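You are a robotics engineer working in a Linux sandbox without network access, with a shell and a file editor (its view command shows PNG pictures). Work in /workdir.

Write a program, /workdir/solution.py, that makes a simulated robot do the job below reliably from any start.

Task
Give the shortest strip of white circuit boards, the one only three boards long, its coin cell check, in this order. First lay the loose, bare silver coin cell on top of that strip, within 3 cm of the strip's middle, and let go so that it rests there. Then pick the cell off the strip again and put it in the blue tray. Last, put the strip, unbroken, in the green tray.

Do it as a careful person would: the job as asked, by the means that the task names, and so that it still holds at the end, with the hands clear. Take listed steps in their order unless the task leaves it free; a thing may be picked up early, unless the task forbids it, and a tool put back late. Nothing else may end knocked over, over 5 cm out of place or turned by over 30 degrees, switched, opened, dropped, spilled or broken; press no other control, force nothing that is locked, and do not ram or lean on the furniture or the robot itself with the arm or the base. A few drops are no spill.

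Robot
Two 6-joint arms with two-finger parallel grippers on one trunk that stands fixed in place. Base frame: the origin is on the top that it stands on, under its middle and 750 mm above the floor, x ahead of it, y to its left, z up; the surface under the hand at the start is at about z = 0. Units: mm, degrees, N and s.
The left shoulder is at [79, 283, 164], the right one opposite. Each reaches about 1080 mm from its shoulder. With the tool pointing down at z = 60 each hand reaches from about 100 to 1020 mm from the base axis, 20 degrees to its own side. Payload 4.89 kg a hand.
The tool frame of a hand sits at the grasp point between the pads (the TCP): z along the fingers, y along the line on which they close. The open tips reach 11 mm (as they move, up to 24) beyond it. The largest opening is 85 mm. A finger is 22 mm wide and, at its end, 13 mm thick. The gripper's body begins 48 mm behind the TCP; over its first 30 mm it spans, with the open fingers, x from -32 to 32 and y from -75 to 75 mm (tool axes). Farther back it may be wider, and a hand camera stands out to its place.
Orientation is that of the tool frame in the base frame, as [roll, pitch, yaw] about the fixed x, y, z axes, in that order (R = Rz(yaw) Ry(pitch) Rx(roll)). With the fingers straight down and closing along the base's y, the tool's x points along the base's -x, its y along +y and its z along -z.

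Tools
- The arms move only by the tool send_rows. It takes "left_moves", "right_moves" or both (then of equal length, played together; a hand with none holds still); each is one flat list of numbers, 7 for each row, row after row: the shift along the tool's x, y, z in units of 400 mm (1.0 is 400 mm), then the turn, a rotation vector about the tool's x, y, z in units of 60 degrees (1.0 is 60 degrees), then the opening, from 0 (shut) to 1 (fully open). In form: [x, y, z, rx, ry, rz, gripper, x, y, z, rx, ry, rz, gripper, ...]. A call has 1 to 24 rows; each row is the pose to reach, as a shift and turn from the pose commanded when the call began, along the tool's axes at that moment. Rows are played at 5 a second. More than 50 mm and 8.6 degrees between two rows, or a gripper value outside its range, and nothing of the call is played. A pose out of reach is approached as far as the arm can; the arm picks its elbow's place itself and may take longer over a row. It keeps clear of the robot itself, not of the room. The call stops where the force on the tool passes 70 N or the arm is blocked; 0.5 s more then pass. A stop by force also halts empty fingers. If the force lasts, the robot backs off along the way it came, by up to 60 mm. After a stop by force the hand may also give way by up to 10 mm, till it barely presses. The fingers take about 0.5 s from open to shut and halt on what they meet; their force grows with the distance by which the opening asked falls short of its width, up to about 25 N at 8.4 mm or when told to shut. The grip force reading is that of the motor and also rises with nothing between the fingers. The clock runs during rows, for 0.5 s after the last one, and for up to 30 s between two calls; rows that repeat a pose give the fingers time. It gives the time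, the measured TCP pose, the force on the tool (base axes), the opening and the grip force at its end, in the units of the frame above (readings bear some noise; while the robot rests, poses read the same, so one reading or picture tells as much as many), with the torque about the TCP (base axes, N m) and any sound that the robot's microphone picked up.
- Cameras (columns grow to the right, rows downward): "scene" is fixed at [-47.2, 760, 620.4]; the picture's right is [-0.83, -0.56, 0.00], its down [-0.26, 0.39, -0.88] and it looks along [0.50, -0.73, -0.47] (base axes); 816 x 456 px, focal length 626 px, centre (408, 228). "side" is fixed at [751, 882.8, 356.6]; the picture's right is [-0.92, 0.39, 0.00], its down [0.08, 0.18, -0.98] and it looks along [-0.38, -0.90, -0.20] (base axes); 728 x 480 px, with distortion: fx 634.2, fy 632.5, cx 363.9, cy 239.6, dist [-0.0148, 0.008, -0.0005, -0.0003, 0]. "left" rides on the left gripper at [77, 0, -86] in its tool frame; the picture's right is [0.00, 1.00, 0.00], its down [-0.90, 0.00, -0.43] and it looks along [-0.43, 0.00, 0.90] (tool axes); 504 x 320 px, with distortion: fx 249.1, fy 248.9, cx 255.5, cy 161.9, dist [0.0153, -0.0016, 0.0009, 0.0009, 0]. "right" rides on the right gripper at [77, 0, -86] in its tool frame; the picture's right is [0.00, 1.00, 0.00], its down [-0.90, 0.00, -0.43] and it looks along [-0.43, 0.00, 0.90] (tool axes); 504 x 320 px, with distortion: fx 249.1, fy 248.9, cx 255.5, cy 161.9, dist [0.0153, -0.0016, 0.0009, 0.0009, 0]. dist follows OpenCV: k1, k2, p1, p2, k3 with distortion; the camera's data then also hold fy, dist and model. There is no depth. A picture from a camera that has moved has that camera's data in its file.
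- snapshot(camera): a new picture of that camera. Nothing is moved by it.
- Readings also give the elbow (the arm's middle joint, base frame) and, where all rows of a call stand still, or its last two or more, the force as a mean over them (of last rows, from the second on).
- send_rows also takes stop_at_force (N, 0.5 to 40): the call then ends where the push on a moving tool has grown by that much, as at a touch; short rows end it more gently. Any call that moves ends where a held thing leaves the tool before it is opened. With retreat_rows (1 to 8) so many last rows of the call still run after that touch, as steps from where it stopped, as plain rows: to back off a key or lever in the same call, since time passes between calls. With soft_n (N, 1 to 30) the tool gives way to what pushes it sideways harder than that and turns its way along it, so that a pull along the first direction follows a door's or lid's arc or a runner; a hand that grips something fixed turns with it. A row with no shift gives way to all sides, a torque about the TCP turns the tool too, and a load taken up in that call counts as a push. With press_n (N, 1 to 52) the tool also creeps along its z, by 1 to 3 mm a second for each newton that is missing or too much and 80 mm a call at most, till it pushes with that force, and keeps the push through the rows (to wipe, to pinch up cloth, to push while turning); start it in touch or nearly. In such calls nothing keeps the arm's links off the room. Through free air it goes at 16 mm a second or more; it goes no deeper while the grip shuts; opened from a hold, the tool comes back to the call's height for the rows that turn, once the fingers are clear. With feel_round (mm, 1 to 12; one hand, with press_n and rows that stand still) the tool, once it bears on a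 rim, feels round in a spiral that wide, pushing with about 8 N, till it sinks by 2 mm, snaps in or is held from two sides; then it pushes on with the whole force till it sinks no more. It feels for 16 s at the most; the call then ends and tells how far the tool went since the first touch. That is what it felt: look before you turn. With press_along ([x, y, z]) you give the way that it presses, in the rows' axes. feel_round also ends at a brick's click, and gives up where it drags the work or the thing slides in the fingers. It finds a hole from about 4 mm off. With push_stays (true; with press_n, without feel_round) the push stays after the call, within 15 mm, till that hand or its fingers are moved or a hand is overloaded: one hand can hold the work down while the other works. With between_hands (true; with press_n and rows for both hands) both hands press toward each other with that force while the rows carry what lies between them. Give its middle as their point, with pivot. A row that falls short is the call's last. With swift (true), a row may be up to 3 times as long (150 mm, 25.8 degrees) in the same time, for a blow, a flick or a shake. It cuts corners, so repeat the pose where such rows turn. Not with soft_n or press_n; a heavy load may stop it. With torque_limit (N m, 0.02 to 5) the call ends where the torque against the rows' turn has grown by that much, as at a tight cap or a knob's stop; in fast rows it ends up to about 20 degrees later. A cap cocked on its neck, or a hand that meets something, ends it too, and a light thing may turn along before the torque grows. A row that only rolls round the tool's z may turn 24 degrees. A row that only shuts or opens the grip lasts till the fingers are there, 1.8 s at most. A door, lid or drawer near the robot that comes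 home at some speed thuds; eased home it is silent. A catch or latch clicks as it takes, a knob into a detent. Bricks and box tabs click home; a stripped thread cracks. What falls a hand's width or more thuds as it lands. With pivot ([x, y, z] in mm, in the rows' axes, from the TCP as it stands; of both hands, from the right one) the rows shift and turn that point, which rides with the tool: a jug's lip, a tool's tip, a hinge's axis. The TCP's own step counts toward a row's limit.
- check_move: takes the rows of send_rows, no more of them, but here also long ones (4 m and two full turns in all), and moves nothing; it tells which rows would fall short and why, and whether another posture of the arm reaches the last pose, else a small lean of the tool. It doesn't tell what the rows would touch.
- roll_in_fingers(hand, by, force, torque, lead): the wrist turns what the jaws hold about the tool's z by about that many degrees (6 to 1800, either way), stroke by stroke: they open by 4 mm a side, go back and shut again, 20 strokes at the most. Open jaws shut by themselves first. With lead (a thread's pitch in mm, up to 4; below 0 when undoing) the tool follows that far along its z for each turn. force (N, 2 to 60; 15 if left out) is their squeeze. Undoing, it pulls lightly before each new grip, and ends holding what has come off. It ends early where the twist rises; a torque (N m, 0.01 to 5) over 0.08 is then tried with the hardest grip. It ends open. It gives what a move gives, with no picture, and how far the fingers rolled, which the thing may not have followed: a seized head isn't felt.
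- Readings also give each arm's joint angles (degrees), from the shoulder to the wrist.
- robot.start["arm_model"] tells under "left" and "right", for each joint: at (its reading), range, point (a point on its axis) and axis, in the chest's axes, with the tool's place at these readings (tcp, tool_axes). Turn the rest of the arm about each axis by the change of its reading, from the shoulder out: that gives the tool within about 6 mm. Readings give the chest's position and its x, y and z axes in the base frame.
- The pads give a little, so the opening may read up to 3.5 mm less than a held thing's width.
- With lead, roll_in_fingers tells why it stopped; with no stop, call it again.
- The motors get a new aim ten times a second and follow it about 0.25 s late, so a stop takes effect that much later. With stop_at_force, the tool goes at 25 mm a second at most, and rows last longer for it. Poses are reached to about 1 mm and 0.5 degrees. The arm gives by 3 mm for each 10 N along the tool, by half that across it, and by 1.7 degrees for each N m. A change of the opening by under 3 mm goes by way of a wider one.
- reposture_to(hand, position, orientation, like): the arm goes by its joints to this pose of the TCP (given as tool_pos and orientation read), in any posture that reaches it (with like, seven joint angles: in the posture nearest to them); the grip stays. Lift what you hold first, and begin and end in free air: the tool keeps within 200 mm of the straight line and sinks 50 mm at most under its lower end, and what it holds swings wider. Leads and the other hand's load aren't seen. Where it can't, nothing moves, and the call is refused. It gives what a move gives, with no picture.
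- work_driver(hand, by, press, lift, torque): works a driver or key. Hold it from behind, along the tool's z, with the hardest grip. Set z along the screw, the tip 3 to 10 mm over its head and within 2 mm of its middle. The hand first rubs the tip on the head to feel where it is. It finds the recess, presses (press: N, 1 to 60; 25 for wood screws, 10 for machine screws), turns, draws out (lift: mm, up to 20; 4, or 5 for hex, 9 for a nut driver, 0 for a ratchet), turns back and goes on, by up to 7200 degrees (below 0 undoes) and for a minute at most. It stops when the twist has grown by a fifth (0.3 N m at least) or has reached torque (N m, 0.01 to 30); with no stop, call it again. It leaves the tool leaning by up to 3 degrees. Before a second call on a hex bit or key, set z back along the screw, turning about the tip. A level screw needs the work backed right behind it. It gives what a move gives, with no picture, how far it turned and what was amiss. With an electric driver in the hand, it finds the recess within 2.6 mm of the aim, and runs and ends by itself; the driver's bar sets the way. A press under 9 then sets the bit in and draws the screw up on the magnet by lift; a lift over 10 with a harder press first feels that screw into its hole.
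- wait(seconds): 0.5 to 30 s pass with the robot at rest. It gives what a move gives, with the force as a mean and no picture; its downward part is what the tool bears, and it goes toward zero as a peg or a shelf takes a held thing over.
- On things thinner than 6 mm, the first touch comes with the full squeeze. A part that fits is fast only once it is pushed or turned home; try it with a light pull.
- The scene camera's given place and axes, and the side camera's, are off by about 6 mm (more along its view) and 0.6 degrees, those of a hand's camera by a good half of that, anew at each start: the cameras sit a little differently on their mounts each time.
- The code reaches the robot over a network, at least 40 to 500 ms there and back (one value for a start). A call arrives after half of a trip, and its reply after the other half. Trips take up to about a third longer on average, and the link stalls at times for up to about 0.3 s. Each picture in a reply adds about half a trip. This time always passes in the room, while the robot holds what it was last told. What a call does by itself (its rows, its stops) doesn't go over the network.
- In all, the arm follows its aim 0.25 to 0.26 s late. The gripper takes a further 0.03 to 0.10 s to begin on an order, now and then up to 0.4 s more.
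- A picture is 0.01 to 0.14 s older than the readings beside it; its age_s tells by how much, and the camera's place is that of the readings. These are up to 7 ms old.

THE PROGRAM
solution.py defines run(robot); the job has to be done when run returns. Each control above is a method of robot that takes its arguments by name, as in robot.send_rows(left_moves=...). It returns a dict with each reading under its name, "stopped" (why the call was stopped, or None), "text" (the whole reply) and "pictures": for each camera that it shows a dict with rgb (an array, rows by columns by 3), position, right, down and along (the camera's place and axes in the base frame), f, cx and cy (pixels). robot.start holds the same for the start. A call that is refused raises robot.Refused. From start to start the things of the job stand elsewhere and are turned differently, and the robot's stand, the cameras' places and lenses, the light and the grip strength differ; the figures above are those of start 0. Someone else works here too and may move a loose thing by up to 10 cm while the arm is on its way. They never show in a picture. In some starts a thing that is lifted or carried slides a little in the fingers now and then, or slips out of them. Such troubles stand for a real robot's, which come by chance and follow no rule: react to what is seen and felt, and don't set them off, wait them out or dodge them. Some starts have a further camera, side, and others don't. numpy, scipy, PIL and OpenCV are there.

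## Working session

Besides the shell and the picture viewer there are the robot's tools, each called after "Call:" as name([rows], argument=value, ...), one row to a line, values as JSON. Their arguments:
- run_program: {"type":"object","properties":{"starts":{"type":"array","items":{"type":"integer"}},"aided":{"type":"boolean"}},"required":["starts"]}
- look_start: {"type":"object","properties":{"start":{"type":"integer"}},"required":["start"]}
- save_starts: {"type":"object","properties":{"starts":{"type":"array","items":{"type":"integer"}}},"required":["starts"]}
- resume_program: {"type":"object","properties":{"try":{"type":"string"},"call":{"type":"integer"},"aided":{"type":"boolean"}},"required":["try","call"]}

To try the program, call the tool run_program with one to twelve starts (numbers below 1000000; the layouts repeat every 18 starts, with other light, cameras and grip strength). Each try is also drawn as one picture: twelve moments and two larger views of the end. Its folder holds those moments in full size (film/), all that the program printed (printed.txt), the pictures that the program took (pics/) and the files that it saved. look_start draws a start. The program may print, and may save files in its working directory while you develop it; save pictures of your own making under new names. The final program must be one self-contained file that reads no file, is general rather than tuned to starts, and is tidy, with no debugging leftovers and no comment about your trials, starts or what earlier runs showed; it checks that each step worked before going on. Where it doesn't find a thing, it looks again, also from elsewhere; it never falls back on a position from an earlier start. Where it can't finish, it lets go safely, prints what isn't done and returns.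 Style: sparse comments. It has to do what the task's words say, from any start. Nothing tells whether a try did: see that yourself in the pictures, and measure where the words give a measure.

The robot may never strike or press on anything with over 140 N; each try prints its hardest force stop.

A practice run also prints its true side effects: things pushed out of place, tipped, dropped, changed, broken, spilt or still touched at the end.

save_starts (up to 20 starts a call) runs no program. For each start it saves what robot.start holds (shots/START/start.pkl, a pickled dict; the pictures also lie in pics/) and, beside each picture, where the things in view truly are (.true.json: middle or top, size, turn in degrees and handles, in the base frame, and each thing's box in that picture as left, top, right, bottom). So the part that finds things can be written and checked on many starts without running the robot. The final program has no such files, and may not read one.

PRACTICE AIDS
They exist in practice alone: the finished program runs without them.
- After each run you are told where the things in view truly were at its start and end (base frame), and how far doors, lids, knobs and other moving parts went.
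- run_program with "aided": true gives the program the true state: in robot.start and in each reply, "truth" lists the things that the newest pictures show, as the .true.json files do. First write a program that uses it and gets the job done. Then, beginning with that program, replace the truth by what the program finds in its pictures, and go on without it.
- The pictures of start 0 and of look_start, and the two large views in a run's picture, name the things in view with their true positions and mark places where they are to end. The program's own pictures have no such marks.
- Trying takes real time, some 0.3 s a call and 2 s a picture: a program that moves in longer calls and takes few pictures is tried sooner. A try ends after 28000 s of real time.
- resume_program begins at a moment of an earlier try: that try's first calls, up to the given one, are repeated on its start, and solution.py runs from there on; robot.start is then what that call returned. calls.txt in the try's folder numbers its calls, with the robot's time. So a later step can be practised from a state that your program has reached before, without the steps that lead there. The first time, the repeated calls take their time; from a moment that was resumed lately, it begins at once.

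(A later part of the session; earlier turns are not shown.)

```bash
cd /workdir; cat mk.sh; cat p_head.py; cat p_vis.py
```

```text
#!/bin/sh
cd /workdir; cat p_head.py p_vis.py p_job.py > solution.py; [ "$1" = final ] || cat p_dev.py >> solution.py; python3 -c "import solution"
"""Coin cell check: the cell onto the three-board strip, the cell into the blue tray,
the strip into the green tray. Lengths are mm and angles degrees, in the base frame."""
from collections import namedtuple

import cv2
import numpy as np
from scipy import ndimage as ndi
from scipy.spatial.transform import Rotation

CELL_RADIUS, CELL_HEIGHT = 10.0, 3.2
STRIP_WIDTH, STRIP_LENGTH, STRIP_HEIGHT = 34.0, 63.0, 6.0
TRAY_WIDTH, TRAY_LENGTH, TRAY_HEIGHT, TRAY_FLOOR = 110.0, 150.0, 35.0, 2.0
WORK_MIDDLE, WORK_HALF = (490.0, 0.0), (380.0, 560.0)

# A thing's width lies along its yaw, its length across it.
Place = namedtuple('Place', 'xy yaw score')


class Trouble(Exception):
    pass


def turned(points, yaw):
    c, s = np.cos(np.radians(yaw)), np.sin(np.radians(yaw))
    return np.asarray(points, float) @ np.array([[c, s], [-s, c]])


def inside(place, xy, width, length):
    local = np.abs(turned(np.asarray(xy) - place.xy, -place.yaw))
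    return (local[..., 0] <= width / 2) & (local[..., 1] <= length / 2)


def distance(a, b):
    return float(np.linalg.norm(np.asarray(a)[:2] - np.asarray(b)[:2]))


def reach(opening):
    """How far the finger tips stand beyond the TCP."""
    return np.sqrt(57.15 ** 2 - (opening / 2 - 5.7) ** 2) - 32.9


def finger_boxes(opening):
    """Pad and link of the finger on the tool's +y side, as ranges in x, y and z."""
    y, tip = opening / 2, reach(opening)
    return [((-11, 11), (y, y + 13), (tip - 38, tip)),
            ((-16, 16), (y, y + 33), (tip - 66, tip - 38))]


# ---------------------------------------------------------------- pictures

def disc(radius):
    return cv2.getStructuringElement(cv2.MORPH_ELLIPSE, (2 * radius + 1,) * 2)


def table_grid(middle, half, step, z):
    nx, ny = (np.broadcast_to(half, 2) / step).astype(int)
    x, y = np.meshgrid(np.arange(-nx, nx + 1), np.arange(-ny, ny + 1), indexing='ij')
    return np.dstack([middle[0] + x * step, middle[1] + y * step, np.full(x.shape, z)]).astype(np.float32)


def edge_at(profile):
    step = np.maximum(np.diff(profile), 0) ** 2
    return (step * (np.arange(len(step)) + 0.5)).sum() / (step.sum() + 1e-9)


class Lens:
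    """A hand camera's white level and mounting error, from pictures taken with open fingers."""
    PAD_DEPTH, TIP_DEPTH, TIP_DROP = 122.0, 117.0, 20.0

    def __init__(self, pictures, opening):
        stack = np.array([p['rgb'] for p in pictures], np.float32)
        pixels = stack[:, ::4, ::4].reshape(-1, 3)
        low, high = np.percentile(pixels.sum(1), [65, 90])
        self.white = np.median(pixels[(pixels.sum(1) >= low) & (pixels.sum(1) <= high)], 0)
        self.shift = np.zeros(3)
        brightest, p = stack.mean(3).max(0), pictures[0]
        try:
            (u0, v0), (u1, v1) = self.pad_marks(brightest), self.pad_marks(brightest[:, ::-1])
        except (IndexError, ValueError):
            return
        u1 = brightest.shape[1] - u1
        back = p['f'] * opening / (u1 - u0) - self.PAD_DEPTH
        shift = np.array([(p['cx'] - (u0 + u1) / 2) * (self.PAD_DEPTH + back) / p['f'],
                          self.TIP_DROP - ((v0 + v1) / 2 - p['cy']) * (self.TIP_DEPTH + back) / p['f'],
                          -back])
        if abs(v0 - v1) < 4 and np.linalg.norm(shift) < 15:
            self.shift = shift

    @staticmethod
    def pad_marks(picture):
        """Innermost column and top row of the pad in the picture's left half."""
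        part = picture[170:280, 100:230]
        dark, light = np.percentile(part, [10, 75])
        labels, _ = ndi.label(ndi.binary_opening(part < dark + 0.25 * (light - dark)))
        pad = labels == np.bincount(labels[labels > 0]).argmax()
        top = np.flatnonzero(pad.sum(1) >= 3)[0]
        corner = np.flatnonzero(pad[top + 1])[-1]
        inner = np.flatnonzero(pad[:top + 40].any(0))[-1]
        row = int(np.flatnonzero(pad[:, inner - 1]).mean())
        return (96.5 + inner + edge_at(part[row - 3:row + 4, inner - 4:inner + 7].mean(0)),
                161.5 + top + edge_at(-part[top - 9:top + 4, corner - 9:corner - 2].mean(1)))


class View:
    """A hand camera's picture, scaled so that the table top is white."""

    def __init__(self, picture, lens, tcp, turn, opening):
        self.rgb = np.asarray(picture['rgb'], np.float32) / lens.white
        self.axes = np.array([picture['right'], picture['down'], picture['along']], np.float32)
        self.position = (picture['position'] + lens.shift @ self.axes).astype(np.float32)
        self.focal = np.float32([picture['f'], picture.get('fy', picture['f'])])
        self.centre = np.float32([picture['cx'], picture['cy']]) - 0.5
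        self.dist = [float(k) for k in picture.get('dist', np.zeros(5))]
        fingers = np.zeros(self.rgb.shape[:2], np.uint8)
        for side in (-1, 1):
            for xs, ys, zs in finger_boxes(opening):
                corners = tcp + turn.apply([(x, side * y, z) for x in xs for y in ys for z in zs])
                cv2.fillConvexPoly(fingers, cv2.convexHull(self.project(corners).astype(np.int32)), 1)
        self.open = 1 - cv2.dilate(fingers, disc(6)).astype(np.float32)

    def project(self, points):
        q = (np.asarray(points, np.float32) - self.position) @ self.axes.T
        depth = np.maximum(q[..., 2], 1)
        x, y = np.clip(q[..., 0] / depth, -2, 2), np.clip(q[..., 1] / depth, -2, 2)
        k1, k2, p1, p2, k3 = self.dist
        r2 = x * x + y * y
        k = 1 + r2 * (k1 + r2 * (k2 + r2 * k3))
        return np.stack([x * k + 2 * p1 * x * y + p2 * (r2 + 2 * x * x),
                         y * k + 2 * p2 * x * y + p1 * (r2 + 2 * y * y)], -1) * self.focal + self.centre

    def sample(self, grid, image=None):
        """The picture at the grid's points, and which of them it shows."""
        uv = self.project(grid)
        values = cv2.remap(self.rgb if image is None else image, uv, None, cv2.INTER_LINEAR,
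                           borderMode=cv2.BORDER_REPLICATE)
        return values, cv2.remap(self.open, uv, None, cv2.INTER_LINEAR) > 0.99


def tint(rgb, colour):
    own, others = (2, [0, 1]) if colour == 'blue' else (1, [0, 2])
    return (rgb[..., own] - rgb[..., others].max(-1)) / (rgb[..., own] + 0.1) > 0.15


def coloured(rgb):
    return tint(rgb, 'blue') | tint(rgb, 'green')


def slopes(rgb, step):
    smooth = cv2.GaussianBlur(rgb, (0, 0), 0.6 / step)
    return np.gradient(smooth, step, axis=(0, 1))


def offsets(half, step):
    n = int(half / step)
    return np.stack(np.mgrid[-n:n + 1, -n:n + 1], -1) * step


def mean_under(image, weights):
    return cv2.filter2D(image, -1, (weights / np.abs(weights).sum()).astype(np.float32))


def best_two(maps):
    """Mean of the two best views at each point; -1 stands for not seen."""
    ranked = np.sort(maps, 0)
    if len(maps) == 1:
        return ranked[0]
    return np.where(ranked[-2] > -1, (ranked[-1] + ranked[-2]) / 2, ranked[-1] - 0.1)


def peaks(score, grid, least, count, apart):
    score, found = score.copy(), []
    while len(found) < count and score.max() > least:
        at = np.unravel_index(score.argmax(), score.shape)
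        found.append((grid[at][:2].astype(float), float(score[at]), at))
        score[np.linalg.norm(grid[..., :2] - grid[at][:2], axis=-1) < apart] = -1
    return found


# ---------------------------------------------------------------- finding things

def cell_features(view, grid, step):
    rgb, seen = view.sample(grid)
    gx, gy = slopes(rgb, step)
    energy = (gx * gx + gy * gy).mean(2)
    norm = energy + 0.01 ** 2
    spots = offsets(21, step)
    radius, angle = np.linalg.norm(spots, axis=-1), np.arctan2(spots[..., 1], spots[..., 0])
    rim = np.exp(-0.5 * ((radius - CELL_RADIUS) / 0.7) ** 2)
    rim /= rim.sum()
    roundness = (cv2.filter2D((gx * gx - gy * gy).mean(2) / norm, -1, rim * np.cos(2 * angle))
                 + cv2.filter2D((2 * gx * gy).mean(2) / norm, -1, rim * np.sin(2 * angle)))
    around = mean_under(energy / (energy + 0.025 ** 2), (radius > 14) & (radius < 20))
    grey = rgb.mean(2)
    level = mean_under(grey, radius < 7.5)
    slot = mean_under(np.sqrt(energy), radius < 5) / (level + 0.05)
    hue = mean_under(coloured(rgb).astype(np.float32), radius < 7.5)
    seen = mean_under(seen.astype(np.float32), radius < 12) > 0.99
    return roundness, around, slot, level, hue, seen


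def cell_score(view, grid, step):
    """High on a plain, round, 20 mm disc; cell holders have a slot and a board around them."""
    roundness, around, slot, level, hue, seen = cell_features(view, grid, step)
    score = roundness - 0.4 * around - 6 * np.maximum(slot - 0.03, 0) - hue - 3 * np.maximum(0.3 - level, 0)
    return np.where(seen, np.maximum(score, -0.9), -1).astype(np.float32)


def find_cells(views, middle, half, z, least):
    step = 0.5 if np.max(half) < 100 else 1.25
    grid = table_grid(middle, np.add(half, 20), step, z)
    maps = [cell_score(view, grid, step) for view in views]
    if len(maps) > 1:
        maps = [cv2.dilate(m, disc(1)) for m in maps]
    score = best_two(maps)
    score[(np.abs(grid[..., :2] - middle[:2]) > half).any(-1)] = -1
    return [Place(xy, 0.0, value) for xy, value, _ in peaks(score, grid, least, 5, 15)]


def boardness(view, grid, step):
    """Near 1 on circuit boards, which are speckled and a little greener than the table."""
    rgb, seen = view.sample(grid)
    rgb = cv2.GaussianBlur(rgb, (0, 0), 0.6 / step)
    grey = rgb.mean(2)
    ground = cv2.morphologyEx(grey, cv2.MORPH_CLOSE, disc(int(5 / step)))
    marks = np.clip(((ground - grey) / (ground + 0.05) - 0.02) / 0.06, 0, 1)
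    speckled = np.minimum(4 * cv2.GaussianBlur(marks, (0, 0), 2.5 / step), 1)
    greenish = np.clip(((rgb[..., 1] - rgb[..., 0]) / (rgb[..., 1] + 0.01) - 0.008) / 0.025, 0, 1)
    return np.where((grey < 0.35) | coloured(rgb), 0, speckled * greenish).astype(np.float32), seen


def find_strips(views, middle, half, z, least):
    """Boards that make up a 34 x 63 mm rectangle and go on at none of their sides."""
    step, turn = (1.0, 2) if np.max(half) < 100 else (2.0, 10)
    grid = table_grid(middle, np.add(half, 45), step, z)
    samples = [boardness(view, grid, step) for view in views]
    count = sum(seen.astype(np.float32) for _, seen in samples)
    marks = sum(m * seen for m, seen in samples) / np.maximum(count, 1)
    unseen = (count == 0).astype(np.float32)
    around = np.maximum(marks, 0.5 * unseen)
    scores, yaws = [], np.arange(-90, 90, turn)
    for yaw in yaws:
        across, along = np.moveaxis(turned(offsets(50, step), -yaw), -1, 0)
        wide, long = np.abs(across) - STRIP_WIDTH / 2, np.abs(along) - STRIP_LENGTH / 2
        body = (wide < 0) & (long < 0)
        boards = [mean_under(marks, body & (np.abs(along - k * STRIP_LENGTH / 3) < STRIP_LENGTH / 6))
                  for k in (-1, 0, 1)]
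        sides = [mean_under(around, (wide > 0) & (wide < 9) & (long < 0) & (across * k > 0)) for k in (-1, 1)]
        sides += [mean_under(around, (long > 0) & (long < 9) & (wide < 0) & (along * k > 0)) for k in (-1, 1)]
        scores.append((np.mean(boards, 0) + np.minimum(boards[0], boards[2])
                       - np.mean(sides, 0) - np.max(sides, 0)) / 2)
    score, best = np.max(scores, 0), np.argmax(scores, 0)
    score[(np.abs(grid[..., :2] - middle[:2]) > half).any(-1)] = -1
    return [Place(xy, float(yaws[best[at]]), value) for xy, value, at in peaks(score, grid, least, 3, 40)]


def find_tray(views, colour):
    """The outline on which the views agree at the height of the rim."""
    step = 2.0
    grid = table_grid(WORK_MIDDLE, WORK_HALF, step, TRAY_HEIGHT)
    votes, count = np.zeros(grid.shape[:2]), np.zeros(grid.shape[:2])
    for view in views:
        rgb, seen = view.sample(grid)
        votes += seen & tint(rgb, colour)
        count += seen
    mask = cv2.morphologyEx((votes > 0.7 * count).astype(np.uint8), cv2.MORPH_OPEN, disc(1))
    best = None
    for outline in cv2.findContours(mask, cv2.RETR_EXTERNAL, cv2.CHAIN_APPROX_SIMPLE)[0]:
        xy, size, yaw = cv2.minAreaRect(grid[outline[:, 0, 1], outline[:, 0, 0], :2])
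        misfit = abs(min(size) - TRAY_WIDTH) + abs(max(size) - TRAY_LENGTH)
        if misfit < 70 and (best is None or -misfit > best.score):
            best = Place(np.array(xy), yaw if size[0] < size[1] else yaw + 90, -misfit)
    return best


def clutter(view, middle, z):
    """Table points around a place that are not bare: sharp edges and dark things."""
    grid = table_grid(middle, 70, 1.0, z)
    rgb, seen = view.sample(grid)
    gx, gy = slopes(rgb, 1.0)
    sharp = np.sqrt((gx * gx + gy * gy).mean(2)) > 0.055 * (cv2.blur(rgb.mean(2), (5, 5)) + 0.1)
    dark = (rgb.mean(2) < 0.4) & ~coloured(rgb)
    return grid[seen & (sharp | dark | (boardness(view, grid, 1.0)[0] > 0.5))][:, :2]


class TallThings:
    """The space that dark things such as the fan may fill: what no view sees through."""
    STEP, RISE, LEVELS = 4.0, 8.0, np.arange(28.0, 133.0, 8.0)

    def __init__(self):
        self.grid = np.concatenate([table_grid(WORK_MIDDLE, WORK_HALF, self.STEP, z) for z in self.LEVELS])
        self.dark = np.zeros(self.grid.shape[:2], np.int32)
        self.free = np.zeros(self.grid.shape[:2], np.int32)
        self.room = None

    def add(self, view):
        grey = np.where(coloured(view.rgb), 1, view.rgb.mean(2))
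        black = cv2.morphologyEx((grey < 0.33).astype(np.uint8), cv2.MORPH_OPEN, disc(1))
        bulk = cv2.morphologyEx(cv2.dilate(black, disc(14)) & (grey < 0.6), cv2.MORPH_CLOSE, disc(6))
        holes, _ = ndi.label(bulk == 0)
        bulk |= (np.bincount(holes.ravel()) < 3000)[holes]
        values, seen = view.sample(self.grid, bulk.astype(np.float32))
        self.dark += seen & (values > 0.2)
        self.free += seen & (values <= 0.2)
        self.room = None

    def filled(self):
        solid = (self.dark >= 2) & (self.free <= self.dark // 5)
        layers = np.logical_and.accumulate(solid.reshape(len(self.LEVELS), -1, solid.shape[1]), 0).sum(0)
        layers = cv2.morphologyEx(layers.astype(np.uint8), cv2.MORPH_CLOSE, disc(5))
        return layers > np.arange(len(self.LEVELS))[:, None, None]

    def clearance(self, points):
        """Distance to the nearest tall thing; below 0 inside one."""
        if self.room is None:
            solid = np.pad(self.filled(), ((0, 5), (0, 0), (0, 0)))
            sizes = (self.RISE, self.STEP, self.STEP)
            self.room = (ndi.distance_transform_edt(~solid, sampling=sizes)
                         - ndi.distance_transform_edt(solid, sampling=sizes))
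        index = ((points - self.grid[0, 0]) / (self.STEP, self.STEP, self.RISE))[..., [2, 0, 1]]
        return ndi.map_coordinates(self.room, np.moveaxis(index, -1, 0), order=1, mode='nearest')
```

```bash
cd /workdir; cat p_job.py; cat p_dev.py
```

```text
# ---------------------------------------------------------------- arms

def attitude(yaw, lean):
    """Fingers down, closing across the yaw; a lean tips the hand away from its camera's side."""
    return Rotation.from_euler('yz', [180 + lean, yaw], degrees=True)


def hand_points(opening):
    """Points on the hand and its camera, from the middle between the finger tips, in tool axes."""
    wide = max(63, opening / 2 + 33)
    boxes = finger_boxes(opening) + [((-18, 18), (0, wide), (-85, -42)), ((-32, 32), (0, 38), (-85, -48)),
                                     ((-53, -30), (0, 22), (-125, -80)), ((40, 100), (0, 15), (-125, -82))]
    points = [(x, y, z) for box in boxes for x, y, z in
              np.stack(np.meshgrid(*[np.linspace(*r, 2 + int(np.ptp(r) / 18)) for r in box]), -1).reshape(-1, 3)]
    points += [(39 * np.cos(a), 39 * np.sin(a), z) for a in np.linspace(0, np.pi, 9) for z in (-82, -100)]
    points = np.array(points) - (0, 0, reach(opening))
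    return np.vstack([points, points * (1, -1, 1)])


class Hand:
    """One arm. Its place is that of the point between the finger tips."""

    def __init__(self, robot, side):
        self.robot, self.side = robot, side
        self.sign = 1 if side == 'left' else -1
        self.base = np.array(robot.start['arm_model'][side]['point'][0][:2], float)
        self.lens, self.yaw, self.order = None, 0.0, 85.0
        self.read(robot.start)

    def read(self, reply):
        self.tcp = np.array(reply[self.side + '_tool_pos'], float)
        self.turn = Rotation.from_euler('xyz', reply[self.side + '_orientation'], degrees=True)
        self.opening = float(reply[self.side + '_grip_width'])
        self.tip = self.tcp + self.turn.apply([0, 0, reach(self.opening)])
        closing, along = self.turn.apply([[0, 1, 0], [0, 0, 1]])
        self.yaw += (np.degrees(np.arctan2(-closing[0], closing[1])) - self.yaw + 180) % 360 - 180
        self.lean = float(np.degrees(np.arcsin(-turned(along[:2], -self.yaw)[0])))
        return reply.get('stopped')

    def yaw_range(self, xy):
        way = np.asarray(xy)[:2] - self.base
        middle = np.degrees(np.arctan2(way[1], way[0]) + self.sign * np.arcsin(133 / max(np.hypot(*way), 200)))
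        return middle - 165, middle + 165

    def play(self, poses, **options):
        rows, back = [], self.turn.inv()
        for tcp, turn in poses:
            rows += [*(back.apply(tcp - self.tcp) / 400), *((back * turn).as_rotvec(degrees=True) / 60),
                     self.order / 85]
        return self.read(self.robot.send_rows(**{self.side + '_moves': [float(v) for v in rows]}, **options))

    def move(self, tip, yaw=None, lean=None, step=40.0, touch=None):
        """Goes in a straight line; returns why it stopped early, if it did."""
        yaw, lean = self.yaw if yaw is None else yaw, self.lean if lean is None else lean
        goal = np.r_[tip - attitude(yaw, lean).apply([0, 0, reach(self.opening)]), yaw, lean]
        for _ in range(12):
            start = np.r_[self.tcp, self.yaw, self.lean]
            way = goal - start
            count = int(max(np.linalg.norm(way[:3]) / step, np.linalg.norm(way[3:]) / 7.5)) + 1
            states = [start + way * k / count for k in range(1, min(count, 20) + 1)]
            poses = [(s[:3], attitude(*s[3:])) for s in states + states[-1:]]
            stopped = self.play(poses, **({'stop_at_force': touch} if touch else {}))
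            if stopped or count <= 20:
                return stopped
        return 'no headway'

    def set_fingers(self, opening):
        self.order = opening
        self.play([(self.tcp, self.turn)] * 4)

    def picture(self):
        picture = self.robot.snapshot(camera=self.side)['pictures'][self.side]
        return picture, self.tcp, self.turn, self.opening

    def view(self):
        picture, *pose = self.picture()
        return View(picture, self.lens, *pose)


# ---------------------------------------------------------------- the job

Load = namedtuple('Load', 'name width gap')
Grasp = namedtuple('Grasp', 'yaw lean shift')
CELL = Load('cell', 2 * CELL_RADIUS, 33.0)
STRIP = Load('strip', STRIP_WIDTH, 50.0)
LOOK_Z, SAFE_Z, CARRY_Z, HOVER, TOUCH = 150.0, 160.0, 55.0, 22.0, 3.0


class Job:
    def __init__(self, robot):
        self.robot = robot
        self.hands = [Hand(robot, 'left'), Hand(robot, 'right')]
        self.hand, self.load, self.hold = None, None, None
        self.tall = TallThings()
        self.cell, self.strip, self.trays = None, None, {}
        self.views, self.last_view, self.blocked = [], None, []

    # -- getting about

    def rise(self, z):
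        if self.hand.tip[2] < z - 5:
            self.hand.move(np.r_[self.hand.tip[:2], z], step=25)

    def fly(self, tip, yaw, lean=0.0):
        """A move above everything on the bench."""
        hand = self.hand
        self.rise(LOOK_Z)
        for _ in range(2):
            hand.move(np.asarray(tip, float), yaw, lean)
            if np.linalg.norm(hand.tip - tip) < 8:
                break

    def park(self):
        self.fly([*(self.hand.base + (380, 60 * self.hand.sign)), 280], 0.0)

    def use(self, hand):
        if hand is not self.hand:
            if self.hand:
                self.park()
            self.hand = hand

    def use_nearest(self, *places):
        def stretch(hand):
            return max(distance(hand.base, xy) for xy in places)
        if not self.load and stretch(self.hand) > 810:
            self.use(min(self.hands, key=stretch))

    def yaws(self, xy, yaws):
        low, high = self.hand.yaw_range(xy)
        return [y + k for y in yaws for k in (-360, 0, 360) if low <= y + k <= high]

    # -- looking

    def survey(self, offset=(0, 0), yaw=0.0):
        """Pictures of the bench; an empty hand hands over to the other for its half."""
        self.views = []
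        for hand in [self.hand] if self.load else self.hands[::-1]:
            self.use(hand)
            if not self.load:
                self.rise(LOOK_Z)
                hand.set_fingers(85.0)
            stops = [(610, 290, 0), (610, 90, 0), (540, 60, 25), (540, 260, 25), (380, 260, 25), (380, 70, 25)]
            shots = []
            for x, y, lean in stops:
                self.fly([x + offset[0], hand.sign * y + offset[1], 220], hand.sign * yaw, lean)
                shots.append(hand.picture())
            hand.lens = hand.lens or Lens([shot[0] for shot in shots], hand.opening)
            self.views += [View(picture, hand.lens, *pose) for picture, *pose in shots]
        for view in self.views:
            self.tall.add(view)
        for colour in ('blue', 'green'):
            self.trays[colour] = find_tray(self.views, colour) or self.trays.get(colour)

    def surveys(self):
        """The newest survey's views, then new ones from more and more other places."""
        yield self.views
        for offset, yaw in (((0, 0), 0.0), ((-70, 40), 25.0), ((20, -50), -25.0)):
            self.survey(offset, yaw)
            yield self.views

    def look_at(self, xy, z=LOOK_Z, turn=0.0):
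        """A picture from above a place, from a side on which nothing tall hides it."""
        self.use_nearest(xy)
        hand = self.hand

        def cost(yaw):
            sight = np.linspace(np.r_[xy, 0], np.r_[xy + turned((-57, 0), yaw), z + 110], 20)[3:10]
            return max(0, 22 - self.tall.clearance(sight).min()) + abs(yaw - hand.yaw - turn) / 30
        yaw = min(self.yaws(xy, hand.yaw + turn + np.arange(-180, 180, 45)), key=cost)
        self.fly(np.r_[xy + turned((20, 0), yaw), z], yaw)
        self.last_view = hand.view()
        self.tall.add(self.last_view)
        return self.last_view

    def tray_under(self, xy):
        return next((t for t in self.trays.values() if t and inside(t, xy, TRAY_WIDTH, TRAY_LENGTH)), None)

    def on_strip(self, xy):
        return self.strip is not None and inside(self.strip, xy, STRIP_WIDTH, STRIP_LENGTH)

    def floor_at(self, xy):
        return TRAY_FLOOR if self.tray_under(xy) else 0.0

    def under_cell(self, xy):
        return self.floor_at(xy) + (STRIP_HEIGHT if self.on_strip(xy) else 0.0)

    def see_cell(self, view, xy, half):
        found = find_cells([view], xy, half, self.under_cell(xy) + CELL_HEIGHT, 0.3)
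        return found[0] if found else None

    def see_strip(self, view, xy, half):
        found = find_strips([view], xy, half, self.floor_at(xy) + STRIP_HEIGHT, 0.45)
        return found[0] if found else None

    def confirm(self, see, xy, half):
        """Looks at a place until the thing is seen well in the middle of the picture."""
        for _ in range(3):
            found = see(self.look_at(xy), xy, half)
            if not found or distance(found.xy, xy) < 15:
                return found
            xy = found.xy
        return None

    def locate(self, name, last, see, find):
        found = last and self.confirm(see, last.xy, 95)
        if found:
            return found
        for views in self.surveys():
            for guess in find(views):
                found = self.confirm(see, guess.xy, 30)
                if found:
                    return found
        raise Trouble(f'the {name} is nowhere to be seen')

    def locate_cell(self):
        self.cell = self.locate('cell', self.cell, self.see_cell,
                                lambda views: find_cells(views, WORK_MIDDLE, WORK_HALF, CELL_HEIGHT, 0.4)[:3])

    def locate_strip(self):
        self.strip = self.locate('strip', self.strip, self.see_strip,
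                                 lambda views: find_strips(views, WORK_MIDDLE, WORK_HALF, STRIP_HEIGHT, 0.35)[:2])

    def locate_tray(self, colour):
        last = self.trays.get(colour)
        found = last and find_tray([self.look_at(last.xy, 240)], colour)
        if not found or found.score < -30:
            found = next(filter(None, (find_tray(views, colour) for views in self.surveys())), None)
        if not found:
            raise Trouble(f'the {colour} tray is nowhere to be seen')
        self.trays[colour] = found

    # -- choosing how to come down

    def low_things(self, xy):
        points = [clutter(self.last_view, xy, self.floor_at(xy) + 3)]
        grid = table_grid(xy, 70, 2.0, 0)[..., :2]
        for tray in filter(None, self.trays.values()):
            points.append(grid[inside(tray, grid, TRAY_WIDTH, TRAY_LENGTH)
                               & ~inside(tray, grid, TRAY_WIDTH - 14, TRAY_LENGTH - 14)])
        points = np.vstack(points)
        if self.on_strip(xy):
            return points[~inside(self.strip, points, STRIP_WIDTH + 10, STRIP_LENGTH + 10)]
        return points[np.linalg.norm(points - xy, axis=1) > CELL_RADIUS + 4]

    def crowding(self, tip, yaw, lean, opening, low=()):
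        """How badly the hand would fit at this pose."""
        room = self.tall.clearance(tip + attitude(yaw, lean).apply(hand_points(opening))).min()
        cost = max(0, 20 - room) ** 2
        if len(low):
            beyond = np.abs(turned(low - tip[:2], -yaw)) - (11, opening / 2 + 13)
            cost += 3 * max(0, 9 - np.sort(beyond.max(1))[:6].mean()) ** 2
        for xy, bad in self.blocked:
            if distance(xy, tip) < 12:
                cost += 500 * np.exp(-(((yaw - bad + 180) % 360 - 180) / 25) ** 2) / (1 + abs(lean) / 3)
        return cost

    def plan(self, xy, z, load, yaws, then=None):
        """The grasp with the most room; the hand leans or stands off only where it has to."""
        low, options = self.low_things(xy), []
        for yaw in self.yaws(xy, yaws):
            for lean, shift in ((0, 0), (0, 4), (0, -4), (4, 2), (-4, -2), (7, 2), (-7, -2)):
                tip = np.r_[xy + turned((shift, 0), yaw), z]
                cost = self.crowding(tip, yaw, lean, load.gap, low) + 6 * abs(shift) + 2.5 * lean ** 2
                cost += (abs(yaw - self.hand.yaw) + abs(yaw - (yaw if then is None else then))) / 40
                options.append((cost, Grasp(yaw, lean, shift)))
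        return min(options)[1]

    # -- taking and putting

    def holding(self):
        return self.load.width - 5 < self.hand.opening < self.load.width + 4

    def descend(self, xy, z, grasp):
        """Feels its way down to the tips' height z; returns whether it touched anything."""
        hand = self.hand
        lift = 11 * abs(np.sin(np.radians(grasp.lean)))
        tip = np.r_[xy + turned((grasp.shift, 0), grasp.yaw), z + lift]
        far = np.linalg.norm(tip - hand.tip) > 30
        stopped = hand.move(tip, grasp.yaw, grasp.lean, step=5.0 if far else 2.0, touch=TOUCH)
        return bool(stopped), hand.tip[2] - lift

    def back_off(self, xy, yaw):
        self.blocked.append((xy, yaw))
        self.rise(LOOK_Z)
        return False

    def pick(self, load, place, floor, grasp, see):
        hand = self.hand
        self.fly(np.r_[place.xy + turned((grasp.shift, 0), grasp.yaw), LOOK_Z], grasp.yaw, grasp.lean)
        hand.set_fingers(load.gap)
        top = floor + (HOVER if load is CELL else CARRY_Z)
        if self.descend(place.xy, top, grasp)[0]:
            return self.back_off(place.xy, grasp.yaw)
        now = see(hand.view(), place.xy, 8)
        if not now or distance(now.xy, place.xy) > 6:
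            self.rise(LOOK_Z)
            return False
        if self.descend(now.xy, floor + 10, grasp)[0]:
            return self.back_off(place.xy, grasp.yaw)
        touched, z = self.descend(now.xy, floor - 2.5, grasp)
        if z > floor + 2.5:
            return self.back_off(place.xy, grasp.yaw)
        self.descend(now.xy, (z if touched else floor) + reach(load.width) - reach(load.gap) + 0.2, grasp)
        hand.set_fingers(0.0)
        self.load, self.hold = load, grasp
        if self.holding():
            hand.move(hand.tip + (0, 0, 12), step=4.0)
        if self.holding():
            return True
        self.let_go()
        return False

    def let_go(self):
        self.hand.set_fingers(self.load.gap)
        self.load = None
        self.hand.move(self.hand.tip + (0, 0, 15), step=5.0)
        self.rise(LOOK_Z)

    def lost(self):
        """Notes where the load left the fingers, if it has."""
        if self.holding():
            return False
        place = Place(self.hand.tip[:2].copy(), self.hand.yaw, 0.0)
        if self.load is CELL:
            self.cell = place
        else:
            self.strip = place
        print(f'The {self.load.name} slipped out of the fingers.')
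        self.let_go()
        return True

    def carry(self, xy, yaw):
        """Carries the load as low as the things on the way allow."""
        hand, lean = self.hand, self.hold.lean
        points = hand_points(hand.opening)
        way = np.linspace(np.r_[hand.tip[:2], hand.yaw], np.r_[xy, yaw], 25)
        swept = np.array([attitude(w[2], lean).apply(points) + (w[0], w[1], 0) for w in way])
        z = next((z for z in np.arange(CARRY_Z, SAFE_Z, 10) if self.tall.clearance(swept + (0, 0, z)).min() > 14),
                 SAFE_Z)
        self.rise(z)
        if self.holding():
            hand.move(np.r_[xy, max(z, hand.tip[2])], yaw, lean, step=25)
        return not self.lost()

    def put(self, xy, floor, yaw):
        grasp = self.hold._replace(yaw=yaw)
        if not self.carry(xy + turned((grasp.shift, 0), yaw), yaw):
            return False
        touched, z = self.descend(xy, floor + 10, grasp)
        if not touched and self.holding():
            touched, z = self.descend(xy, floor - 2.5, grasp)
        if self.lost():
            return False
        if z > floor + 9:
            self.blocked.append((xy, yaw))
            self.rise(CARRY_Z)
            return False
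        self.let_go()
        return True

    def put_yaw(self, xy, z, yaws):
        return min(self.yaws(xy, yaws), key=lambda yaw: abs(yaw - self.hand.yaw) / 15 + self.crowding(
            np.r_[xy, z], yaw, self.hold.lean, self.load.gap))

    def pick_cell(self, bound_for):
        self.use_nearest(self.cell.xy, bound_for)
        xy = self.cell.xy
        floor = self.under_cell(xy)
        yaws = self.strip.yaw + (np.array([0, 180]) if self.on_strip(xy) else np.arange(0, 360, 10))
        return self.pick(CELL, self.cell, floor, self.plan(xy, floor, CELL, yaws), self.see_cell)

    def pick_strip(self, bound_for):
        self.use_nearest(self.strip.xy, bound_for)
        xy = self.strip.xy
        floor = self.floor_at(xy)
        grasp = self.plan(xy, floor, STRIP, self.strip.yaw + np.array([-90, 90]))
        return self.pick(STRIP, self.strip, floor, grasp, self.see_strip)

    def lay_on_strip(self):
        """Looks for the strip once more on arrival, with the cell in hand."""
        for _ in range(5):
            yaw = self.put_yaw(self.strip.xy, STRIP_HEIGHT, self.strip.yaw + np.array([0, 180]))
            if not self.carry(self.strip.xy + turned((25, 0), yaw), yaw):
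                return
            now = self.see_strip(self.hand.view(), self.strip.xy, 12)
            if now and abs((now.yaw - self.strip.yaw + 90) % 180 - 90) < 15:
                self.strip = now
                if self.put(now.xy, self.under_cell(now.xy), yaw):
                    self.cell = now
            else:
                self.locate_strip()
            if not self.load or self.lost():
                return
        raise Trouble('the cell could not be laid on the strip')

    def put_in_tray(self, colour):
        """Looks on arrival whether the tray's floor is still below."""
        for _ in range(5):
            tray, load = self.trays[colour], self.load
            yaw = self.put_yaw(tray.xy, TRAY_FLOOR, tray.yaw + np.arange(0, 360, 90))
            if not self.carry(tray.xy + turned((20, 0), yaw), yaw):
                return
            grid = table_grid(tray.xy, 80, 3.0, 20)
            rgb, seen = self.hand.view().sample(grid)
            seen &= inside(tray, grid[..., :2], TRAY_WIDTH - 16, TRAY_LENGTH - 16)
            if seen.sum() > 100 and tint(rgb, colour)[seen].mean() > 0.85:
                if self.put(tray.xy, TRAY_FLOOR, yaw):
                    setattr(self, load.name, Place(tray.xy, yaw + 90, 0.0))
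            else:
                self.locate_tray(colour)
            if not self.load or self.lost():
                return
        raise Trouble(f'the {self.load.name} could not be put in the {colour} tray')

    # -- the three steps, each repeated until a picture shows it done

    def in_tray(self, place, colour):
        return inside(self.trays[colour], place.xy, TRAY_WIDTH - 10, TRAY_LENGTH - 10)

    def cell_onto_strip(self):
        for _ in range(10):
            self.locate_strip()
            self.locate_cell()
            if inside(self.strip, self.cell.xy, STRIP_WIDTH - 10, 40):
                return
            if self.pick_cell(self.strip.xy):
                self.lay_on_strip()
        raise Trouble('the cell does not stay on the strip')

    def cell_into_tray(self):
        for attempt in range(10):
            if attempt:
                self.locate_cell()
            if self.in_tray(self.cell, 'blue'):
                return
            if self.pick_cell(self.trays['blue'].xy):
                self.put_in_tray('blue')
        raise Trouble('the cell does not get into the blue tray')

    def strip_into_tray(self):
        for _ in range(10):
            self.locate_strip()
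            if self.in_tray(self.strip, 'green'):
                return
            if self.pick_strip(self.trays['green'].xy):
                self.put_in_tray('green')
        raise Trouble('the strip does not get into the green tray')

    def prepare(self):
        self.hand = self.hands[0]
        self.survey()
        for colour in ('blue', 'green'):
            if not self.trays[colour]:
                self.locate_tray(colour)

    def stand_clear(self):
        if self.load:
            self.hand.move(np.r_[self.hand.tip[:2], 0.0], step=5.0, touch=TOUCH)
            self.let_go()
        self.rise(SAFE_Z + 40)


def run(robot):
    job = Job(robot)
    steps = [('lay the cell on the strip', job.cell_onto_strip),
             ('put the cell in the blue tray', job.cell_into_tray),
             ('put the strip in the green tray', job.strip_into_tray)]
    try:
        job.prepare()
        while steps:
            steps[0][1]()
            steps.pop(0)
        print('Done: the cell was laid on the strip and is in the blue tray; the strip is in the green tray.')
    except (Trouble, robot.Refused) as trouble:
        print(f'Stopped: {trouble}. Not done: ' + '; '.join(name for name, _ in steps) + '.')
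    job.stand_clear()


# ---- development logging
import pickle as _pk, traceback as _tb, functools as _ft
_run = run
def run(robot):
    out = open('trace.txt', 'w'); views = []; state = {'t': 0, 'depth': 0, 'n': 0, 'truth': {}}
    np.set_printoptions(suppress=True, precision=1, linewidth=200)
    def log(*a): print('%6.1f #%d' % (state['t'], state['n']), '  ' * state['depth'], *a, file=out, flush=True)
    def short(v):
        if isinstance(v, Place): return 'P(%.1f,%.1f y%.0f s%.2f)' % (*v.xy, v.yaw, v.score)
        if isinstance(v, Grasp): return 'G(%.0f,%.0f,%.0f)' % v
        if isinstance(v, Load): return v.name
        if isinstance(v, (float, np.floating)): return '%.1f' % v
        if isinstance(v, np.ndarray): return str(v) if v.size < 5 else '..'
        if isinstance(v, (tuple, list)): return '(' + ' '.join(short(x) for x in v) + ')'
        if isinstance(v, (str, int, bool, np.bool_)) or v is None: return str(v)
        return '.'
    def truth(r):
        for t in r.get('truth', []):
            k = t['name'] + (str(len([1 for u in r['truth'][:r['truth'].index(t)] if u['name'] == t['name']])) if 'tray' in t['name'] else '')
            if ('coin' in k or 'shortest' in k or 'tray' in k):
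                v = (t['centre'], t.get('yaw'), t.get('tilt'))
                if state['truth'].get(k) != v and 'tray' not in k: log('TRUTH', k[:8], *v)
                state['truth'][k] = v
    class R:
        start, Refused = robot.start, robot.Refused
        def send_rows(s, **k):
            r = robot.send_rows(**k); state['t'] = r['time_s']; state['n'] += 1; h = 'left' if 'left_moves' in k else 'right'
            extra = [l for l in r['text'].split('\n') if 'reach' in l or 'sound' in l or 'heard' in l]
            log('>', h[0], len(k[h + '_moves']) // 7, r[h + '_tool_pos'], 'w', r[h + '_grip_width'], 'F', r[h + '_contact_force'][2], (r['stopped'] or '')[:110], *extra); truth(r); return r
        def wait(s, **k):
            r = robot.wait(**k); state['t'] = r['time_s']; state['n'] += 1; return r
        def snapshot(s, **k):
            r = robot.snapshot(**k); state['n'] += 1; log('snap', len(views)); truth(r); state['last'] = r; return r
    def wrap(cls, name):
        f = getattr(cls, name)
        @_ft.wraps(f)
        def g(self, *a, **k):
            quiet = name in ('see_cell', 'see_strip', 'plan', 'descend', 'put_yaw')
            if not quiet: log(name, short(a))
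            state['depth'] += 1
            try: r = f(self, *a, **k)
            finally: state['depth'] -= 1
            if quiet or r is not None: log(name, short(a) if quiet else '', '=>', short(r))
            return r
        setattr(cls, name, g)
    for n in dir(Job):
        if n in ('survey see_cell see_strip locate_cell locate_strip locate_tray plan pick put carry descend put_yaw lay_on_strip put_in_tray cell_onto_strip cell_into_tray strip_into_tray back_off park').split(): wrap(Job, n)
    _pic = Hand.picture
    def picture(self):
        p = _pic(self); q = dict(p[0]); q['rgb'] = np.asarray(q['rgb'], np.uint8)
        views.append((self.side, q, p[1], p[2].as_quat(), p[3], dict(state['truth']))); return p
    Hand.picture = picture
    try: _run(R())
    except Exception: log(_tb.format_exc()); raise
    finally: _pk.dump(views, open('views.pkl', 'wb'))
```

```bash
cd /workdir; ls runs/006_start5; cut -c1-220 runs/006_start5/trace.txt | head -150
```

```text
calls.txt
film
film.png
pics
printed.txt
solution.py
trace.txt
views.pkl
   0.0 #0  survey ()
   0.0 #0    park ()
   2.3 #1      > l 8 [439.9, 480.4, 291.4] w 85.3 F 0.8 
   2.3 #1      TRUTH coin cel [594.0, 148.0, 2.0] -103.0 0
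   2.3 #1      TRUTH shortest [560.0, 87.0, 3.0] 9.0 180
   3.7 #2    > r 4 [536.6, -162.6, 289.2] w 85.1 F 0.8 
   5.2 #3    > r 5 [608.7, -290.6, 230.5] w 85.1 F -0.4 
   5.2 #4    snap 0
   7.3 #5    > r 7 [611.2, -90.3, 230.5] w 85.1 F 0.4 
   7.3 #6    snap 1
   9.0 #7    > r 5 [543.8, -59.3, 230.0] w 85.1 F 0.3 
   9.0 #8    snap 2
  11.2 #9    > r 7 [544.6, -261.7, 229.0] w 85.1 F 0.0 
  11.2 #10    snap 3
  13.0 #11    > r 6 [385.4, -258.0, 229.6] w 85.1 F -0.1 
  13.0 #12    snap 4
  14.9 #13    > r 6 [383.2, -69.4, 232.0] w 85.1 F 0.9 
  14.9 #14    snap 5
  14.9 #14    park ()
  18.1 #15      > r 12 [441.4, -481.2, 291.0] w 85.1 F -0.4 
  19.5 #16    > l 4 [440.1, 480.5, 291.0] w 85.3 F -0.5 
  21.9 #17    > l 8 [608.9, 289.9, 228.5] w 85.3 F -0.4 
  21.9 #18    snap 6
  23.7 #19    > l 6 [612.5, 90.2, 231.7] w 85.3 F -0.9 
  23.7 #20    snap 7
  25.4 #21    > l 5 [543.7, 60.3, 230.6] w 85.3 F -0.3 
  25.4 #22    snap 8
  27.3 #23    > l 6 [543.2, 257.8, 229.7] w 85.3 F 0.3 
  27.3 #24    snap 9
  29.0 #25    > l 5 [385.6, 262.3, 231.1] w 85.3 F -0.1 
  29.0 #26    snap 10
  30.9 #27    > l 6 [383.2, 69.8, 230.7] w 85.3 F -0.4 
  30.9 #28    snap 11
  30.9 #28  cell_onto_strip ()
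  30.9 #28    locate_strip ()
  38.6 #29      > l 7 [577.3, 85.0, 158.2] w 85.3 F 0.2 
  38.6 #30      snap 12
  38.6 #30      see_strip (. [558.  88.] 30) => P(559.0,88.0 y10 s0.81)
  38.6 #30    locate_cell ()
  48.1 #31      > l 3 [611.2, 151.0, 162.9] w 85.3 F 0.3 
  48.1 #32      snap 13
  48.1 #32      see_cell (. [592.5 150. ] 30) => P(592.5,149.5 y0 s0.72)
  48.1 #32    plan ([592.5 149.5] 0.0 cell ..) => G(0,0,0)
  48.1 #32    pick (cell P(592.5,149.5 y0 s0.72) 0.0 G(0,0,0) .)
  50.8 #33      > l 2 [593.6, 149.3, 159.7] w 85.3 F -0.6 
  52.6 #34      > l 4 [593.6, 149.3, 159.8] w 33.2 F -0.3 
  57.4 #35        > l 21 [594.2, 150.1, 59.7] w 33.2 F 0.2 
  58.8 #36        > l 4 [592.2, 150.6, 44.3] w 33.2 F -0.6 
  58.8 #36      descend ([592.5 149.5] 22.0 G(0,0,0)) => (False 21.1)
  58.8 #37      snap 14
  58.8 #37      see_cell (. [592.5 149.5] 8) => P(594.5,148.5 y0 s0.63)
  60.9 #38        > l 7 [594.3, 148.1, 33.5] w 33.2 F -0.1 
  60.9 #38      descend ([594.5 148.5] 10.0 G(0,0,0)) => (False 10.3)
  63.0 #39        > l 8 [594.6, 149.2, 23.5] w 33.2 F 1.5 stopped in row 8 (left hand): the force on the tool changed by as much as was asked; the commanded pose now li
  63.0 #39      descend ([594.5 148.5] -2.5 G(0,0,0)) => (True 0.3)
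  64.0 #40        > l 2 [594.2, 148.1, 24.2] w 33.2 F -0.3 
  64.0 #40      descend ([594.5 148.5] 1.4 G(0,0,0)) => (False 1.0)
  65.6 #41      > l 4 [594.2, 148.2, 24.2] w 20.1 F -0.1 
  67.2 #42      > l 5 [595.0, 147.9, 36.6] w 20.1 F -0.2 
  67.2 #42      TRUTH coin cel [595.0, 148.0, 14.0] -103.0 0
  67.2 #42    pick  => True
  67.2 #42    lay_on_strip ()
  67.2 #42      put_yaw ([559.  88.] 6.0 [ 10. 190.]) => 10.0
  67.2 #42      carry ([583.6  92.3] 10.0)
  68.4 #43        > l 3 [593.7, 146.5, 78.8] w 20.1 F 0.1 
  68.4 #43        TRUTH coin cel [594.0, 147.0, 56.0] -103.0 0
  69.8 #44        > l 4 [584.4, 93.3, 79.9] w 20.1 F -0.6 
  69.8 #44        TRUTH coin cel [584.0, 93.0, 57.0] -93.0 0
  69.8 #44      carry  => True
  69.8 #45      snap 15
  69.8 #45      see_strip (. [559.  88.] 12) => P(559.0,87.0 y10 s0.81)
  69.8 #45      put ([559.  87.] 6.0 10.0)
  69.8 #45        carry ([559.  87.] 10.0)
  73.4 #46          > l 3 [559.1, 88.0, 79.6] w 20.1 F 0.0 
  73.4 #46          TRUTH coin cel [559.0, 88.0, 57.0] -93.0 0
  73.4 #46        carry  => True
  75.8 #47          > l 9 [559.4, 87.2, 40.0] w 20.1 F -0.3 
  75.8 #47          TRUTH coin cel [559.0, 87.0, 18.0] -93.0 0
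  75.8 #47        descend ([559.  87.] 16.0 G(10,0,0)) => (False 15.9)
  77.8 #48          > l 8 [558.5, 86.7, 30.4] w 20.1 F 1.7 stopped in row 7 (left hand): the force on the tool changed by as much as was asked; the commanded pose now li
  77.8 #48          TRUTH coin cel [558.0, 87.0, 8.0] -93.0 0
  77.8 #48        descend ([559.  87.] 3.5 G(10,0,0)) => (True 6.3)
  79.4 #49        > l 4 [558.5, 86.7, 30.4] w 32.7 F 0.2 
  79.4 #49        TRUTH coin cel [559.0, 86.0, 8.0] -93.0 0
  79.4 #49        TRUTH shortest [560.0, 86.0, 3.0] 9.0 180
  81.0 #50        > l 5 [559.2, 87.1, 44.1] w 32.7 F 0.3 
  83.0 #51        > l 7 [559.7, 87.1, 174.4] w 32.7 F -0.4 
  83.0 #51      put  => True
  83.0 #51    locate_strip ()
  83.9 #52      > l 2 [578.6, 90.0, 172.3] w 32.7 F -0.8 
  83.9 #53      snap 16
  83.9 #53      see_strip (. [559.  87.] 95) => P(559.0,87.0 y10 s0.71)
  83.9 #53    locate_cell ()
  90.3 #54      > l 2 [578.1, 91.1, 173.5] w 32.7 F 0.1 
  90.3 #55      snap 17
  90.3 #55      see_cell (. [559.  87.] 95) => None
  98.5 #56      > l 3 [612.3, 153.7, 173.3] w 32.7 F -0.3 
  98.5 #57      snap 18
  98.5 #57      see_cell (. [592.5 150. ] 30) => P(565.5,150.0 y0 s0.36)
 100.1 #58      > l 2 [584.8, 152.6, 173.8] w 32.7 F 0.1 
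 100.1 #59      snap 19
 100.1 #59      see_cell (. [565.5 150. ] 30) => P(565.5,150.5 y0 s0.35)
 100.1 #59    plan ([565.5 150.5] 0.0 cell ..) => G(-50,0,0)
 100.1 #59    pick (cell P(565.5,150.5 y0 s0.35) 0.0 G(-50,0,0) .)
 104.2 #60      > l 10 [565.4, 150.2, 173.3] w 32.7 F -0.1 
 105.5 #61      > l 4 [565.4, 150.2, 173.2] w 32.7 F -0.7 
 110.3 #62        > l 21 [565.3, 151.1, 73.8] w 32.7 F -0.1 
 112.3 #63        > l 7 [565.8, 150.8, 45.1] w 32.8 F 0.4 
 112.3 #63      descend ([565.5 150.5] 22.0 G(-50,0,0)) => (False 21.9)
 112.3 #64      snap 20
 112.3 #64      see_cell (. [565.5 150.5] 8) => None
 114.4 #65      > l 7 [565.9, 151.8, 173.9] w 32.4 F 0.0 
 114.4 #65    pick  => False
 114.4 #65    locate_strip ()
 115.8 #66      > l 4 [571.6, 69.0, 173.6] w 32.9 F 0.0 
 115.8 #67      snap 21
 115.8 #67      see_strip (. [559.  87.] 95) => P(560.0,87.0 y10 s0.70)
 115.8 #67    locate_cell ()
 122.2 #68      > l 3 [577.7, 135.9, 174.1] w 32.9 F -0.3 
 122.2 #69      snap 22
 122.2 #69      see_cell (. [565.5 150.5] 95) => P(566.5,150.5 y0 s0.35)
 122.2 #69    plan ([566.5 150.5] 0.0 cell ..) => G(-60,0,0)
 122.2 #69    pick (cell P(566.5,150.5 y0 s0.35) 0.0 G(-60,0,0) .)
 125.2 #70      > l 3 [566.8, 150.6, 172.4] w 32.9 F -0.8 
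 126.6 #71      > l 4 [566.9, 150.6, 172.4] w 32.9 F 0.3 
 131.4 #72        > l 21 [566.4, 151.4, 73.9] w 32.5 F 0.6 
 133.4 #73        > l 7 [566.5, 149.6, 45.1] w 32.5 F 0.3 
 133.4 #73      descend ([566.5 150.5] 22.0 G(-60,0,0)) => (False 21.8)
 133.4 #74      snap 23
 133.4 #74      see_cell (. [566.5 150.5] 8) => None
 135.5 #75      > l 7 [565.8, 150.0, 173.1] w 32.8 F 0.3 
 135.5 #75    pick  => False
 135.5 #75    locate_strip ()
 136.9 #76      > l 4 [570.0, 69.8, 171.9] w 32.8 F -0.2 
 136.9 #77      snap 24
 136.9 #77      see_strip (. [560.  87.] 95) => P(560.0,87.0 y10 s0.72)
 136.9 #77    locate_cell ()
 143.2 #78      > l 3 [576.5, 132.5, 173.9] w 32.8 F 0.6 
 143.2 #79      snap 25
 143.2 #79      see_cell (. [566.5 150.5] 95) => P(567.0,151.0 y0 s0.34)
 143.2 #79    plan ([567. 151.] 0.0 cell ..) => G(-60,0,0)
 143.2 #79    pick (cell P(567.0,151.0 y0 s0.34) 0.0 G(-60,0,0) .)
 145.7 #80      > l 2 [567.9, 151.0, 172.8] w 32.8 F 0.2 
 147.0 #81      > l 4 [567.9, 150.9, 172.8] w 32.8 F -0.5 
 151.8 #82        > l 21 [567.0, 151.2, 77.0] w 32.8 F 0.0 
 154.0 #83        > l 8 [567.0, 151.8, 44.2] w 32.4 F 0.4 
 154.0 #83      descend ([567. 151.] 22.0 G(-60,0,0)) => (False 20.9)
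 154.0 #84      snap 26
 154.0 #84      see_cell (. [567. 151.] 8) => None
 156.1 #85      > l 7 [566.6, 151.4, 173.4] w 32.9 F 0.7 
```

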